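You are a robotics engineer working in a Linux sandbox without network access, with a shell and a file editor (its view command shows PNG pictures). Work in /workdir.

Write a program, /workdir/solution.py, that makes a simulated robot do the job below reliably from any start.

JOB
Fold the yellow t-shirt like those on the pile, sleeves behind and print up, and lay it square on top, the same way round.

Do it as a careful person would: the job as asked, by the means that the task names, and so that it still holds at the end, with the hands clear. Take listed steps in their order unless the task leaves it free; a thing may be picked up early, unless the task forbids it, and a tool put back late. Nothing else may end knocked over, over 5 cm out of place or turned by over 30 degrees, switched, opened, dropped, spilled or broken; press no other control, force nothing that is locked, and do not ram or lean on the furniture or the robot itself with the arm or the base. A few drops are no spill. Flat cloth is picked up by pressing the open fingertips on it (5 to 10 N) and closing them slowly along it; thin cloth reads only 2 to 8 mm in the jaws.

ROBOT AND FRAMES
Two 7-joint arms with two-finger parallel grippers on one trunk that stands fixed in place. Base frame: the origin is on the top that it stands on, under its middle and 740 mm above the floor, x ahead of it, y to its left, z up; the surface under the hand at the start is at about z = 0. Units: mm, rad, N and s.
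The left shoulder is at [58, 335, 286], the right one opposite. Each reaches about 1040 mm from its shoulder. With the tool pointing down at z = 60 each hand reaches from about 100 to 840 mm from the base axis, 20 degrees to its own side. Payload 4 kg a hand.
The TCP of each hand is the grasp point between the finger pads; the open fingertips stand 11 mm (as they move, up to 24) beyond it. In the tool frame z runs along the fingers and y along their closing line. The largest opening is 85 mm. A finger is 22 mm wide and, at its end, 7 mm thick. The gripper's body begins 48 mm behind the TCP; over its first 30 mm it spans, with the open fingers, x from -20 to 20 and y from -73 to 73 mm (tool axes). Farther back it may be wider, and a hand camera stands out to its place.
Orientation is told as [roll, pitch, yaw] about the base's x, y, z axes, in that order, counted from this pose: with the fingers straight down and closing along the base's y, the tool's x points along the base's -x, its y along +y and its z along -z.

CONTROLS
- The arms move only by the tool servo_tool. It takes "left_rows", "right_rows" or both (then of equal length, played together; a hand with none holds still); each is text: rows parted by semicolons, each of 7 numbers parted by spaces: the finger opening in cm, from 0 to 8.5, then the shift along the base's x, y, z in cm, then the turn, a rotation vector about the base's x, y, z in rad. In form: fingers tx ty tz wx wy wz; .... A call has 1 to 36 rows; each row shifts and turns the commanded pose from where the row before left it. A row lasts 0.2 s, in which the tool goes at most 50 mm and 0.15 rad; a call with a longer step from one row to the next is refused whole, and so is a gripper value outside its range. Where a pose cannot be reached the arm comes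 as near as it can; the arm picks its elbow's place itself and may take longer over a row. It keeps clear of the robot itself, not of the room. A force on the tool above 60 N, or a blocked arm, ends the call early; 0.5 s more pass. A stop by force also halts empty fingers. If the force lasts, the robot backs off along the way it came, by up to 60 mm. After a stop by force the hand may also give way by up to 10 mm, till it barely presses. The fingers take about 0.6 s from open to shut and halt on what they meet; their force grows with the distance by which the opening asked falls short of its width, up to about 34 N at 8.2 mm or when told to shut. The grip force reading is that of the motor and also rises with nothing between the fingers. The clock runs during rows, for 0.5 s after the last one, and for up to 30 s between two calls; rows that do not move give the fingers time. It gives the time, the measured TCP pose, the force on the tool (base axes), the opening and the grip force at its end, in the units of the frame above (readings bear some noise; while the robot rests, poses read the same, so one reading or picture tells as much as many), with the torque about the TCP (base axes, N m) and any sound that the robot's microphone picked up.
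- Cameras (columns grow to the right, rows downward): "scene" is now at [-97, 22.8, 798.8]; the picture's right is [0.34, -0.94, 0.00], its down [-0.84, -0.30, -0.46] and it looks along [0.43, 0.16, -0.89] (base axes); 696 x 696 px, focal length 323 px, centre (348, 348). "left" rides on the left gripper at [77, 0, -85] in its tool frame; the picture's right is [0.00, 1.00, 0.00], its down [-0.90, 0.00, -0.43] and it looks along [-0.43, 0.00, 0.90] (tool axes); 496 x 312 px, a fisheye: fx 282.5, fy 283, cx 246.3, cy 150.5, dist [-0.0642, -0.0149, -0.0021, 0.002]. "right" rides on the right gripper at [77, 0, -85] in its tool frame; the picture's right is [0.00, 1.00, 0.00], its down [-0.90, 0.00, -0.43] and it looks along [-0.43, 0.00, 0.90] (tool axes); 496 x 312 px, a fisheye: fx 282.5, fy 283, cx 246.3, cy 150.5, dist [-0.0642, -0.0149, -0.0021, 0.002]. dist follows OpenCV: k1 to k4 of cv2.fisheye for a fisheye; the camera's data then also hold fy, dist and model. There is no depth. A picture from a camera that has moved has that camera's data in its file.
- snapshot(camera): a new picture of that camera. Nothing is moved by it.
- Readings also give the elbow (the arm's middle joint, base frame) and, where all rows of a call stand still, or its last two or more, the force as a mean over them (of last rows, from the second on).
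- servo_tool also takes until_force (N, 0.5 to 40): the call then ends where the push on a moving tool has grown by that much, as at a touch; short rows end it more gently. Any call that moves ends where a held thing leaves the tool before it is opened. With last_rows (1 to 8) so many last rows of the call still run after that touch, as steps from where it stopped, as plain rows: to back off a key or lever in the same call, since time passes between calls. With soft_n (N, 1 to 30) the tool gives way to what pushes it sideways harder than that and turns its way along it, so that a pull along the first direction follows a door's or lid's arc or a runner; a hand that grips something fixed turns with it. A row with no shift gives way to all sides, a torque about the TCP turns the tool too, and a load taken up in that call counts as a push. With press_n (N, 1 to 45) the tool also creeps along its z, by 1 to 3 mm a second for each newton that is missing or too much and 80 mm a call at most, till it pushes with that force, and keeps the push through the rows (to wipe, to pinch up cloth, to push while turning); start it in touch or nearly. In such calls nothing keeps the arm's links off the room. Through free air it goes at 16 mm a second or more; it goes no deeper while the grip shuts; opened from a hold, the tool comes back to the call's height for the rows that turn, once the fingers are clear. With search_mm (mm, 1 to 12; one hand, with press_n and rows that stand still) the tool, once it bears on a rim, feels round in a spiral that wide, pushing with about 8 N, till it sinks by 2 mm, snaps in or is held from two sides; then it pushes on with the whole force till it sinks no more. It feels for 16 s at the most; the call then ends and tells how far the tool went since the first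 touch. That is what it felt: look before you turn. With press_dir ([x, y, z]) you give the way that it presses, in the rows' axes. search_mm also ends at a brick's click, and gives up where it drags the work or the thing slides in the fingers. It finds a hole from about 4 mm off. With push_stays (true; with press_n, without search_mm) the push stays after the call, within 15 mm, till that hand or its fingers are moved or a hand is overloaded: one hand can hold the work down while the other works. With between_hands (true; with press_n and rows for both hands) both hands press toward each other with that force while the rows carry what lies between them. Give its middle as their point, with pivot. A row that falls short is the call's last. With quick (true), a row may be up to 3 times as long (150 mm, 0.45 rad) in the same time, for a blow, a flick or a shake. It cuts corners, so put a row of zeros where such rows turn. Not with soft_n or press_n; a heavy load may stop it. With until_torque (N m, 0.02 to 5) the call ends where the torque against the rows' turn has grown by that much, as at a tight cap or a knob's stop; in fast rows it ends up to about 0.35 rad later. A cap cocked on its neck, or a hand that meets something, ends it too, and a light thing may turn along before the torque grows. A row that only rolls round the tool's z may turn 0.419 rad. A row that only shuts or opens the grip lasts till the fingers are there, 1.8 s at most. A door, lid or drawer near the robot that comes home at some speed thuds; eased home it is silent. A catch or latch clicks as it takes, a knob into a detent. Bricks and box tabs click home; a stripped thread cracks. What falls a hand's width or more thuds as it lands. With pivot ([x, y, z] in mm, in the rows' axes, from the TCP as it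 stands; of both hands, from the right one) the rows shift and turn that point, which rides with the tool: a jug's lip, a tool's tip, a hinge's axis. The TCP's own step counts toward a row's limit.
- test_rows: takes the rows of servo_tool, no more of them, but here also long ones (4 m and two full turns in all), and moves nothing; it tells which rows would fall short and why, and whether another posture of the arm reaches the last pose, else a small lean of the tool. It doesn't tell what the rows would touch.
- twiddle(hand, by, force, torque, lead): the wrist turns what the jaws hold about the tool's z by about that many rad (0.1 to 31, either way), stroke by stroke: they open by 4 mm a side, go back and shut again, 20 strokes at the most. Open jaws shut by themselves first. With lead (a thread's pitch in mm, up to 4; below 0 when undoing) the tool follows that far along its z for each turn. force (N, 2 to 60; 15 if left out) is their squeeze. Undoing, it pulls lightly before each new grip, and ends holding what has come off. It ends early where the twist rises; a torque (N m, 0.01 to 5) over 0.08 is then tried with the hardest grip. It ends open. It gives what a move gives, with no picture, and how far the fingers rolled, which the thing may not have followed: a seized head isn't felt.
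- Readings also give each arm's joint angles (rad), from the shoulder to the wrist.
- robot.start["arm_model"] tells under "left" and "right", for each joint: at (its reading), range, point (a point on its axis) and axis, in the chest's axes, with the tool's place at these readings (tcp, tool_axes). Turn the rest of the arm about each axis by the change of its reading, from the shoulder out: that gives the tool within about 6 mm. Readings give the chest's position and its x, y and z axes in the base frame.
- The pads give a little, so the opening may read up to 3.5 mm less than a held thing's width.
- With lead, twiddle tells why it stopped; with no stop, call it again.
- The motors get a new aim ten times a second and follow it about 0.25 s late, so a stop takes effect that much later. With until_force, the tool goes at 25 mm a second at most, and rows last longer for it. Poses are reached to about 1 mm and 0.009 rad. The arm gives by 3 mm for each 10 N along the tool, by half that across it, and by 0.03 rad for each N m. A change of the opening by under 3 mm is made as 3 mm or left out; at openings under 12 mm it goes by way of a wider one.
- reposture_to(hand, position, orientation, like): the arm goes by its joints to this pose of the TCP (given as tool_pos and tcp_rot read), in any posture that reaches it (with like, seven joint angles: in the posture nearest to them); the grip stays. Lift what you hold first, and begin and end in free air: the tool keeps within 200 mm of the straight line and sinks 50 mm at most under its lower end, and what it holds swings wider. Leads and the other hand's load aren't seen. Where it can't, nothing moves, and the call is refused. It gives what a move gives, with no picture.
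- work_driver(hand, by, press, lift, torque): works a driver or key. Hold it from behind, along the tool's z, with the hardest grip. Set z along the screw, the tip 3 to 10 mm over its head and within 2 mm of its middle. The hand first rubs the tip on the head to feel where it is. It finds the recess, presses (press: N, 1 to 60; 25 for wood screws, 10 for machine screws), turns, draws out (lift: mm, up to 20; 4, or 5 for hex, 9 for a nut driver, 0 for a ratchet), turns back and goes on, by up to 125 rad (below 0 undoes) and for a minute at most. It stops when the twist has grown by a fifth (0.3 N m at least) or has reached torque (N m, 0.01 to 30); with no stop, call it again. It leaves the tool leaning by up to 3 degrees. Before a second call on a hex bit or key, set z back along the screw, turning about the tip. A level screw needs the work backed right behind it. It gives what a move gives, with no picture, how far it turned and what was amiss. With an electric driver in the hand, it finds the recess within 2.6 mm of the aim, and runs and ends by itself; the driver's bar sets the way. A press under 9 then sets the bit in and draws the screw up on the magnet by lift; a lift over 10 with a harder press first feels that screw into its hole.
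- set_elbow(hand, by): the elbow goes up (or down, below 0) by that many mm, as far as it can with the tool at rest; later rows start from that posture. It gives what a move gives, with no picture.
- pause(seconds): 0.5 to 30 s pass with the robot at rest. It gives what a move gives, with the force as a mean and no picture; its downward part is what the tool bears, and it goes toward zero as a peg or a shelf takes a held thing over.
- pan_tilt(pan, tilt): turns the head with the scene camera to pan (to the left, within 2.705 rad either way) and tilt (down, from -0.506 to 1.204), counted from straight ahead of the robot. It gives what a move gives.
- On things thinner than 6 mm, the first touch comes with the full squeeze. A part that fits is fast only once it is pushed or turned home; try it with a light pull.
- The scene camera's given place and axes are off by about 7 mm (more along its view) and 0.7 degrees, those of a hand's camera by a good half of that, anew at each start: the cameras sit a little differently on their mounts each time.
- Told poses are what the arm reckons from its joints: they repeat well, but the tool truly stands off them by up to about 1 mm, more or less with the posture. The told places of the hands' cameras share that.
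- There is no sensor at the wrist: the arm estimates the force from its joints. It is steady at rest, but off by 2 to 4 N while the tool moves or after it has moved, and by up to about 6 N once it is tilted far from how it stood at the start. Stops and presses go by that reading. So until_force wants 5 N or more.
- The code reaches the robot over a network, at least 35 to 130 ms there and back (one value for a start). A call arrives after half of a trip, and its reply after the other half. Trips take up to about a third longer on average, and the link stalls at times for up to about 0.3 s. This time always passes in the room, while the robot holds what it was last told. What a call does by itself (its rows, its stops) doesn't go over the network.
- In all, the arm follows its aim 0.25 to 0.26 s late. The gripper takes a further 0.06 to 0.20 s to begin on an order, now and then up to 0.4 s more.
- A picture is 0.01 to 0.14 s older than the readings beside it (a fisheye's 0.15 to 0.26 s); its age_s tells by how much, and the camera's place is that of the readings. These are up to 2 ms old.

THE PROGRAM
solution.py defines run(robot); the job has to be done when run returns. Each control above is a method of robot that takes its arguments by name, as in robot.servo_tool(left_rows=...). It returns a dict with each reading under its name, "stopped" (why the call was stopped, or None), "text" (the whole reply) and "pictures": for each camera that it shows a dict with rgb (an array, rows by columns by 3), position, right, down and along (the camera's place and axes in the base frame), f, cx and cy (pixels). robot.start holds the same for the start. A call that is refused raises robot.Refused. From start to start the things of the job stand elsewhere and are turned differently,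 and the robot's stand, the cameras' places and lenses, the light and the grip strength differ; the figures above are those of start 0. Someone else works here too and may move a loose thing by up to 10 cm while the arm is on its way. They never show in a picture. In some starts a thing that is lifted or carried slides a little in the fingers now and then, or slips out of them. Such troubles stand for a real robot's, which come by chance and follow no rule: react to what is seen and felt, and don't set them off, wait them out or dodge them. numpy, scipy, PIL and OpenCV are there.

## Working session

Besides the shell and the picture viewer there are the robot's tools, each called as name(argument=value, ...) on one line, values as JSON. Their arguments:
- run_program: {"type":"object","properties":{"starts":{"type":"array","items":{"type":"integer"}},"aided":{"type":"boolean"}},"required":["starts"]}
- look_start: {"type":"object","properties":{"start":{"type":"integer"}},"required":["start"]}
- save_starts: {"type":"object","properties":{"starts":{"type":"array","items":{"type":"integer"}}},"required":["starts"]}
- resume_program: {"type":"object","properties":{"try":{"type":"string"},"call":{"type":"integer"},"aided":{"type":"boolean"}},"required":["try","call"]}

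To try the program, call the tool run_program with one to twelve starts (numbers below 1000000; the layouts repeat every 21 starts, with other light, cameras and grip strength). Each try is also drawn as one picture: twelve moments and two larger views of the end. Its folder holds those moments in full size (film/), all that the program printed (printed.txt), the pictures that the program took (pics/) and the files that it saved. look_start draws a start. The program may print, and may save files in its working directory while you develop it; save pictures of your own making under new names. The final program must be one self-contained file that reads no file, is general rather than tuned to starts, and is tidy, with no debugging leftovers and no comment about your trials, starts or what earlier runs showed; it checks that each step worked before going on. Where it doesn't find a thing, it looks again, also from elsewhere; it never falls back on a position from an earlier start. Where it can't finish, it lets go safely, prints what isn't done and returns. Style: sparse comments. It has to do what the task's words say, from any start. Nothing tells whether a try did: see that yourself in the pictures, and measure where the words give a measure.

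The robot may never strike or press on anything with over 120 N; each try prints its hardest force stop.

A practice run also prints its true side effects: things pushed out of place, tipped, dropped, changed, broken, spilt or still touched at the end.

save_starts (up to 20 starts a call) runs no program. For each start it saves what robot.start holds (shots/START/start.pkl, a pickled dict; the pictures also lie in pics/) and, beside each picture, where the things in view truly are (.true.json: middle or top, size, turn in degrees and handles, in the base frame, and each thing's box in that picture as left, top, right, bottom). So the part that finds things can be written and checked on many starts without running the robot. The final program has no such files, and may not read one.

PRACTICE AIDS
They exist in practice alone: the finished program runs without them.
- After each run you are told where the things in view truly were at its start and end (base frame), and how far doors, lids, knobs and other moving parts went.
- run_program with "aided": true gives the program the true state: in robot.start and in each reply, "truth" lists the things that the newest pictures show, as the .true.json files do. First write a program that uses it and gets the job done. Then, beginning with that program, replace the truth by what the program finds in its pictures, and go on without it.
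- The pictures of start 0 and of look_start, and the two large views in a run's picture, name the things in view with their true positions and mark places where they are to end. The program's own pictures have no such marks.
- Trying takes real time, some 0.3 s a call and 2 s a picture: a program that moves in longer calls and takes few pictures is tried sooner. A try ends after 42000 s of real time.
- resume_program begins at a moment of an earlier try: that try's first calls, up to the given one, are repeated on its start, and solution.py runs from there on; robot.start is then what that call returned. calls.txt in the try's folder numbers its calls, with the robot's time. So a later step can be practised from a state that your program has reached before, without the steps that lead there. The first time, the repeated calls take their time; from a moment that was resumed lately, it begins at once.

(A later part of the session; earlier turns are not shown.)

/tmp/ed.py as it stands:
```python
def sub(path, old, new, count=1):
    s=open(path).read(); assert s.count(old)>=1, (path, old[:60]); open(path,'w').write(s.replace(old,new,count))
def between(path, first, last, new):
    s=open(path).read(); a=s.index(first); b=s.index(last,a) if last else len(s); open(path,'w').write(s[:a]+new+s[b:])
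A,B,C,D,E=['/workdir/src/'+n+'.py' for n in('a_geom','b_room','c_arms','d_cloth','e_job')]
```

run_program(starts=[210,213,215,216,218,220,221,222,224,225,227,229], aided=true)

```text
start 210: the program ran to its end; ended at 360 s after 203 calls; force stops 0; side effects: none; picture: runs/024_start210/film.png
truly, at the start (base frame, mm): yellow souvenir t-shirt middle [248.0, 100.0, 26.0], its own corners (two of the hem, then the upper outer ends) [[232.0, 111.0, 1.0], [252.0, 47.0, 1.0], [264.0, 7.0, 5.0], [201.0, 187.0, 1.0]], the middle of its top edge [221.0, -12.0, 1.0], 24% lying open; folded yellow t-shirt middle [257.0, 441.0, 31.0], turned 99.0 degrees; folded yellow t-shirt middle [255.0, 444.0, 10.0], turned 96.0 degrees
truly, at the end (base frame, mm): yellow souvenir t-shirt middle [260.0, 445.0, 57.0], its own corners (two of the hem, then the upper outer ends) [[200.0, 411.0, 46.0], [174.0, 451.0, 44.0], [225.0, 389.0, 59.0], [216.0, 490.0, 66.0]], the middle of its top edge [139.0, 423.0, 42.0], 25% lying open; folded yellow t-shirt middle [257.0, 441.0, 31.0], turned 99.0 degrees; folded yellow t-shirt middle [255.0, 444.0, 10.0], turned 96.0 degrees

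start 213: the program ran to its end; ended at 984 s after 442 calls; force stops 0; side effects: none; picture: runs/024_start213/film.png
truly, at the start (base frame, mm): yellow souvenir t-shirt middle [179.0, -190.0, 26.0], its own corners (two of the hem, then the upper outer ends) [[195.0, -181.0, 1.0], [129.0, -171.0, 1.0], [88.0, -165.0, 5.0], [278.0, -186.0, 1.0]], the middle of its top edge [90.0, -118.0, 1.0], 24% lying open; folded yellow t-shirt middle [412.0, -424.0, 31.0], turned -18.0 degrees; folded yellow t-shirt middle [422.0, -430.0, 10.0], turned -21.0 degrees; cord bracelet bundle middle [693.0, -169.0, 17.0], turned -39.0 degrees
truly, at the end (base frame, mm): yellow souvenir t-shirt middle [429.0, -153.0, 14.0], its own corners (two of the hem, then the upper outer ends) [[257.0, -99.0, 2.0], [243.0, -19.0, 2.0], [444.0, -69.0, 10.0], [511.0, -162.0, 8.0]], the middle of its top edge [560.0, -231.0, 6.0], 37% lying open; folded yellow t-shirt middle [412.0, -424.0, 31.0], turned -18.0 degrees; folded yellow t-shirt middle [422.0, -430.0, 10.0], turned -21.0 degrees
The shirt is not folded and on the pile: dev time limit

start 215: the program ran to its end; ended at 967 s after 359 calls; force stops 0; side effects: eye tee is still touched; picture: runs/024_start215/film.png
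truly, at the start (base frame, mm): yellow souvenir t-shirt middle [183.0, -29.0, 26.0], its own corners (two of the hem, then the upper outer ends) [[166.0, -19.0, 1.0], [190.0, -82.0, 1.0], [206.0, -121.0, 5.0], [129.0, 54.0, 1.0]], the middle of its top edge [164.0, -142.0, 1.0], 24% lying open; folded yellow t-shirt middle [302.0, 247.0, 31.0], turned 99.0 degrees; folded yellow t-shirt middle [300.0, 249.0, 10.0], turned 97.0 degrees
truly, at the end (base frame, mm): yellow souvenir t-shirt middle [188.0, -138.0, 10.0], its own corners (two of the hem, then the upper outer ends) [[365.0, -12.0, 4.0], [396.0, -261.0, 2.0], [125.0, -71.0, 8.0], [75.0, 9.0, 13.0]], the middle of its top edge [29.0, -233.0, 2.0], 61% lying open; folded yellow t-shirt middle [302.0, 247.0, 31.0], turned 99.0 degrees; folded yellow t-shirt middle [300.0, 249.0, 10.0], turned 97.0 degrees
The shirt is not folded and on the pile: dev time limit

start 216: the program ran to its end; ended at 788 s after 520 calls; force stops 0; side effects: none; picture: runs/024_start216/film.png
truly, at the start (base frame, mm): yellow souvenir t-shirt middle [186.0, -58.0, 26.0], its own corners (two of the hem, then the upper outer ends) [[169.0, -50.0, 1.0], [201.0, -109.0, 1.0], [221.0, -146.0, 5.0], [123.0, 18.0, 1.0]], the middle of its top edge [182.0, -173.0, 1.0], 24% lying open; folded yellow t-shirt middle [277.0, 283.0, 31.0], turned 111.0 degrees; folded yellow t-shirt middle [275.0, 290.0, 10.0], turned 109.0 degrees
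truly, at the end (base frame, mm): yellow souvenir t-shirt middle [396.0, -387.0, 18.0], its own corners (two of the hem, then the upper outer ends) [[359.0, -457.0, 4.0], [318.0, -205.0, 2.0], [398.0, -475.0, 2.0], [362.0, -410.0, 25.0]], the middle of its top edge [344.0, -473.0, 1.0], 31% lying open; folded yellow t-shirt middle [277.0, 283.0, 31.0], turned 111.0 degrees; folded yellow t-shirt middle [275.0, 290.0, 10.0], turned 109.0 degrees
The shirt is not folded and on the pile: the shirt is not where it should be

start 218: the program ran to its end; ended at 360 s after 211 calls; force stops 0; side effects: none; picture: runs/024_start218/film.png
truly, at the start (base frame, mm): yellow souvenir t-shirt middle [226.0, -253.0, 26.0], its own corners (two of the hem, then the upper outer ends) [[242.0, -263.0, 1.0], [219.0, -200.0, 1.0], [204.0, -161.0, 5.0], [278.0, -337.0, 1.0]], the middle of its top edge [246.0, -140.0, 1.0], 24% lying open; cord bracelet bundle middle [520.0, -560.0, 17.0], turned -84.0 degrees; cord bracelet bundle middle [520.0, -720.0, 17.0], turned -98.0 degrees; folded yellow t-shirt middle [71.0, -543.0, 31.0], turned -106.0 degrees
truly, at the end (base frame, mm): yellow souvenir t-shirt middle [59.0, -546.0, 54.0], its own corners (two of the hem, then the upper outer ends) [[141.0, -537.0, 48.0], [117.0, -605.0, 54.0], [80.0, -573.0, 51.0], [100.0, -502.0, 51.0]], the middle of its top edge [167.0, -581.0, 43.0], 27% lying open; cord bracelet bundle middle [520.0, -560.0, 17.0], turned -84.0 degrees; cord bracelet bundle middle [520.0, -720.0, 17.0], turned -98.0 degrees; folded yellow t-shirt middle [71.0, -543.0, 31.0], turned -106.0 degrees; folded yellow t-shirt middle [67.0, -551.0, 10.0], turned -109.0 degrees

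start 220: the program ran to its end; ended at 459 s after 225 calls; force stops 0; side effects: none; picture: runs/024_start220/film.png
truly, at the start (base frame, mm): yellow souvenir t-shirt middle [235.0, 62.0, 26.0], its own corners (two of the hem, then the upper outer ends) [[252.0, 53.0, 1.0], [226.0, 115.0, 1.0], [209.0, 153.0, 5.0], [291.0, -19.0, 1.0]], the middle of its top edge [250.0, 176.0, 1.0], 24% lying open; folded yellow t-shirt middle [261.0, -272.0, 31.0], turned -96.0 degrees; cord bracelet bundle middle [570.0, -310.0, 17.0], turned -84.0 degrees; folded yellow t-shirt middle [259.0, -286.0, 10.0], turned -99.0 degrees
truly, at the end (base frame, mm): yellow souvenir t-shirt middle [251.0, -267.0, 55.0], its own corners (two of the hem, then the upper outer ends) [[346.0, -253.0, 50.0], [320.0, -295.0, 46.0], [291.0, -228.0, 60.0], [295.0, -264.0, 62.0]], the middle of its top edge [372.0, -284.0, 43.0], 27% lying open; cord bracelet bundle middle [570.0, -470.0, 17.0], turned -98.0 degrees; cord bracelet bundle middle [570.0, -310.0, 17.0], turned -84.0 degrees; folded yellow t-shirt middle [261.0, -272.0, 31.0], turned -96.0 degrees; folded yellow t-shirt middle [259.0, -286.0, 10.0], turned -99.0 degrees

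start 221: the program ran to its end; ended at 366 s after 192 calls; force stops 0; side effects: none; picture: runs/024_start221/film.png
truly, at the start (base frame, mm): yellow souvenir t-shirt middle [294.0, 212.0, 26.0], its own corners (two of the hem, then the upper outer ends) [[309.0, 200.0, 1.0], [292.0, 265.0, 1.0], [280.0, 305.0, 5.0], [338.0, 123.0, 1.0]], the middle of its top edge [324.0, 323.0, 1.0], 24% lying open; folded yellow t-shirt middle [221.0, -80.0, 31.0], turned -90.0 degrees; folded yellow t-shirt middle [220.0, -90.0, 10.0], turned -93.0 degrees; cord bracelet bundle middle [570.0, -110.0, 17.0], turned -84.0 degrees
truly, at the end (base frame, mm): yellow souvenir t-shirt middle [210.0, -77.0, 56.0], its own corners (two of the hem, then the upper outer ends) [[298.0, -58.0, 44.0], [279.0, -103.0, 48.0], [254.0, -88.0, 54.0], [271.0, -64.0, 57.0]], the middle of its top edge [313.0, -77.0, 43.0], 26% lying open; cord bracelet bundle middle [570.0, -270.0, 17.0], turned -98.0 degrees; cord bracelet bundle middle [570.0, -110.0, 17.0], turned -84.0 degrees; folded yellow t-shirt middle [221.0, -80.0, 31.0], turned -90.0 degrees; folded yellow t-shirt middle [220.0, -90.0, 10.0], turned -93.0 degrees

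start 222: the program ran to its end; ended at 454 s after 223 calls; force stops 0; side effects: none; picture: runs/024_start222/film.png
truly, at the start (base frame, mm): yellow souvenir t-shirt middle [139.0, 125.0, 26.0], its own corners (two of the hem, then the upper outer ends) [[121.0, 131.0, 1.0], [157.0, 75.0, 1.0], [180.0, 39.0, 5.0], [71.0, 196.0, 1.0]], the middle of its top edge [143.0, 10.0, 1.0], 24% lying open; folded yellow t-shirt middle [305.0, 405.0, 31.0], turned 89.0 degrees; folded yellow t-shirt middle [306.0, 415.0, 10.0], turned 86.0 degrees
truly, at the end (base frame, mm): yellow souvenir t-shirt middle [311.0, 403.0, 56.0], its own corners (two of the hem, then the upper outer ends) [[230.0, 386.0, 48.0], [231.0, 414.0, 63.0], [288.0, 363.0, 65.0], [255.0, 419.0, 64.0]], the middle of its top edge [207.0, 435.0, 43.0], 25% lying open; folded yellow t-shirt middle [305.0, 405.0, 31.0], turned 89.0 degrees; folded yellow t-shirt middle [306.0, 415.0, 10.0], turned 86.0 degrees

start 224: the program ran to its end; ended at 948 s after 588 calls; force stops 0; side effects: eye pile tipped; eye pile tipped; eye pile on the floor; eye pile on the floor; eye tee on the floor; eye pile was pushed out of place; picture: runs/024_start224/film.png
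truly, at the start (base frame, mm): yellow souvenir t-shirt middle [255.0, 95.0, 26.0], its own corners (two of the hem, then the upper outer ends) [[240.0, 107.0, 1.0], [252.0, 41.0, 1.0], [260.0, 0.0, 5.0], [218.0, 186.0, 1.0]], the middle of its top edge [215.0, -13.0, 1.0], 24% lying open; folded yellow t-shirt middle [296.0, 380.0, 31.0], turned 75.0 degrees; folded yellow t-shirt middle [300.0, 388.0, 10.0], turned 72.0 degrees
truly, at the end (base frame, mm): yellow souvenir t-shirt middle [525.0, -264.0, -719.0], its own corners (two of the hem, then the upper outer ends) [[465.0, -334.0, -718.0], [451.0, -194.0, -729.0], [481.0, -327.0, -739.0], [632.0, -270.0, -739.0]], the middle of its top edge [515.0, -148.0, -738.0], 25% lying open
The shirt is not folded and on the pile: the shirt is not in sight

start 225: the program ran to its end; ended at 469 s after 266 calls; force stops 0; side effects: none; picture: runs/024_start225/film.png
truly, at the start (base frame, mm): yellow souvenir t-shirt middle [256.0, 249.0, 26.0], its own corners (two of the hem, then the upper outer ends) [[237.0, 252.0, 1.0], [282.0, 203.0, 1.0], [311.0, 172.0, 5.0], [176.0, 308.0, 1.0]], the middle of its top edge [280.0, 137.0, 1.0], 24% lying open; folded yellow t-shirt middle [287.0, 518.0, 31.0], turned 87.0 degrees; folded yellow t-shirt middle [289.0, 529.0, 10.0], turned 84.0 degrees
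truly, at the end (base frame, mm): yellow souvenir t-shirt middle [295.0, 519.0, 56.0], its own corners (two of the hem, then the upper outer ends) [[216.0, 473.0, 53.0], [211.0, 526.0, 46.0], [290.0, 533.0, 51.0], [279.0, 564.0, 63.0]], the middle of its top edge [193.0, 563.0, 47.0], 26% lying open; folded yellow t-shirt middle [287.0, 518.0, 31.0], turned 87.0 degrees; folded yellow t-shirt middle [289.0, 529.0, 10.0], turned 84.0 degrees

start 227: the program ran to its end; ended at 962 s after 430 calls; force stops 0; side effects: none; picture: runs/024_start227/film.png
truly, at the start (base frame, mm): yellow souvenir t-shirt middle [257.0, 118.0, 26.0], its own corners (two of the hem, then the upper outer ends) [[238.0, 121.0, 1.0], [283.0, 72.0, 1.0], [312.0, 41.0, 5.0], [177.0, 176.0, 1.0]], the middle of its top edge [281.0, 6.0, 1.0], 24% lying open; folded yellow t-shirt middle [286.0, 404.0, 31.0], turned 106.0 degrees; folded yellow t-shirt middle [283.0, 408.0, 10.0], turned 104.0 degrees
truly, at the end (base frame, mm): yellow souvenir t-shirt middle [280.0, -152.0, 17.0], its own corners (two of the hem, then the upper outer ends) [[141.0, -38.0, 2.0], [113.0, -92.0, 2.0], [342.0, -130.0, 1.0], [218.0, -202.0, 6.0]], the middle of its top edge [418.0, -277.0, 12.0], 34% lying open; folded yellow t-shirt middle [286.0, 405.0, 31.0], turned 106.0 degrees; folded yellow t-shirt middle [283.0, 408.0, 10.0], turned 104.0 degrees
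The shirt is not folded and on the pile: dev time limit

start 229: the program ran to its end; ended at 455 s after 259 calls; force stops 0; side effects: none; picture: runs/024_start229/film.png
truly, at the start (base frame, mm): yellow souvenir t-shirt middle [283.0, -197.0, 26.0], its own corners (two of the hem, then the upper outer ends) [[300.0, -204.0, 1.0], [268.0, -146.0, 1.0], [247.0, -109.0, 5.0], [347.0, -272.0, 1.0]], the middle of its top edge [285.0, -82.0, 1.0], 24% lying open; folded yellow t-shirt middle [242.0, -519.0, 31.0], turned -117.0 degrees; folded yellow t-shirt middle [235.0, -521.0, 10.0], turned -119.0 degrees; cord bracelet bundle middle [570.0, -510.0, 17.0], turned -84.0 degrees; cord bracelet bundle middle [570.0, -670.0, 17.0], turned -98.0 degrees
truly, at the end (base frame, mm): yellow souvenir t-shirt middle [244.0, -518.0, 55.0], its own corners (two of the hem, then the upper outer ends) [[333.0, -530.0, 45.0], [306.0, -569.0, 48.0], [260.0, -502.0, 53.0], [256.0, -575.0, 61.0]], the middle of its top edge [326.0, -593.0, 43.0], 27% lying open; folded yellow t-shirt middle [242.0, -519.0, 31.0], turned -117.0 degrees; folded yellow t-shirt middle [235.0, -521.0, 10.0], turned -119.0 degrees; cord bracelet bundle middle [570.0, -510.0, 17.0], turned -84.0 degrees; cord bracelet bundle middle [570.0, -670.0, 17.0], turned -98.0 degrees
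```

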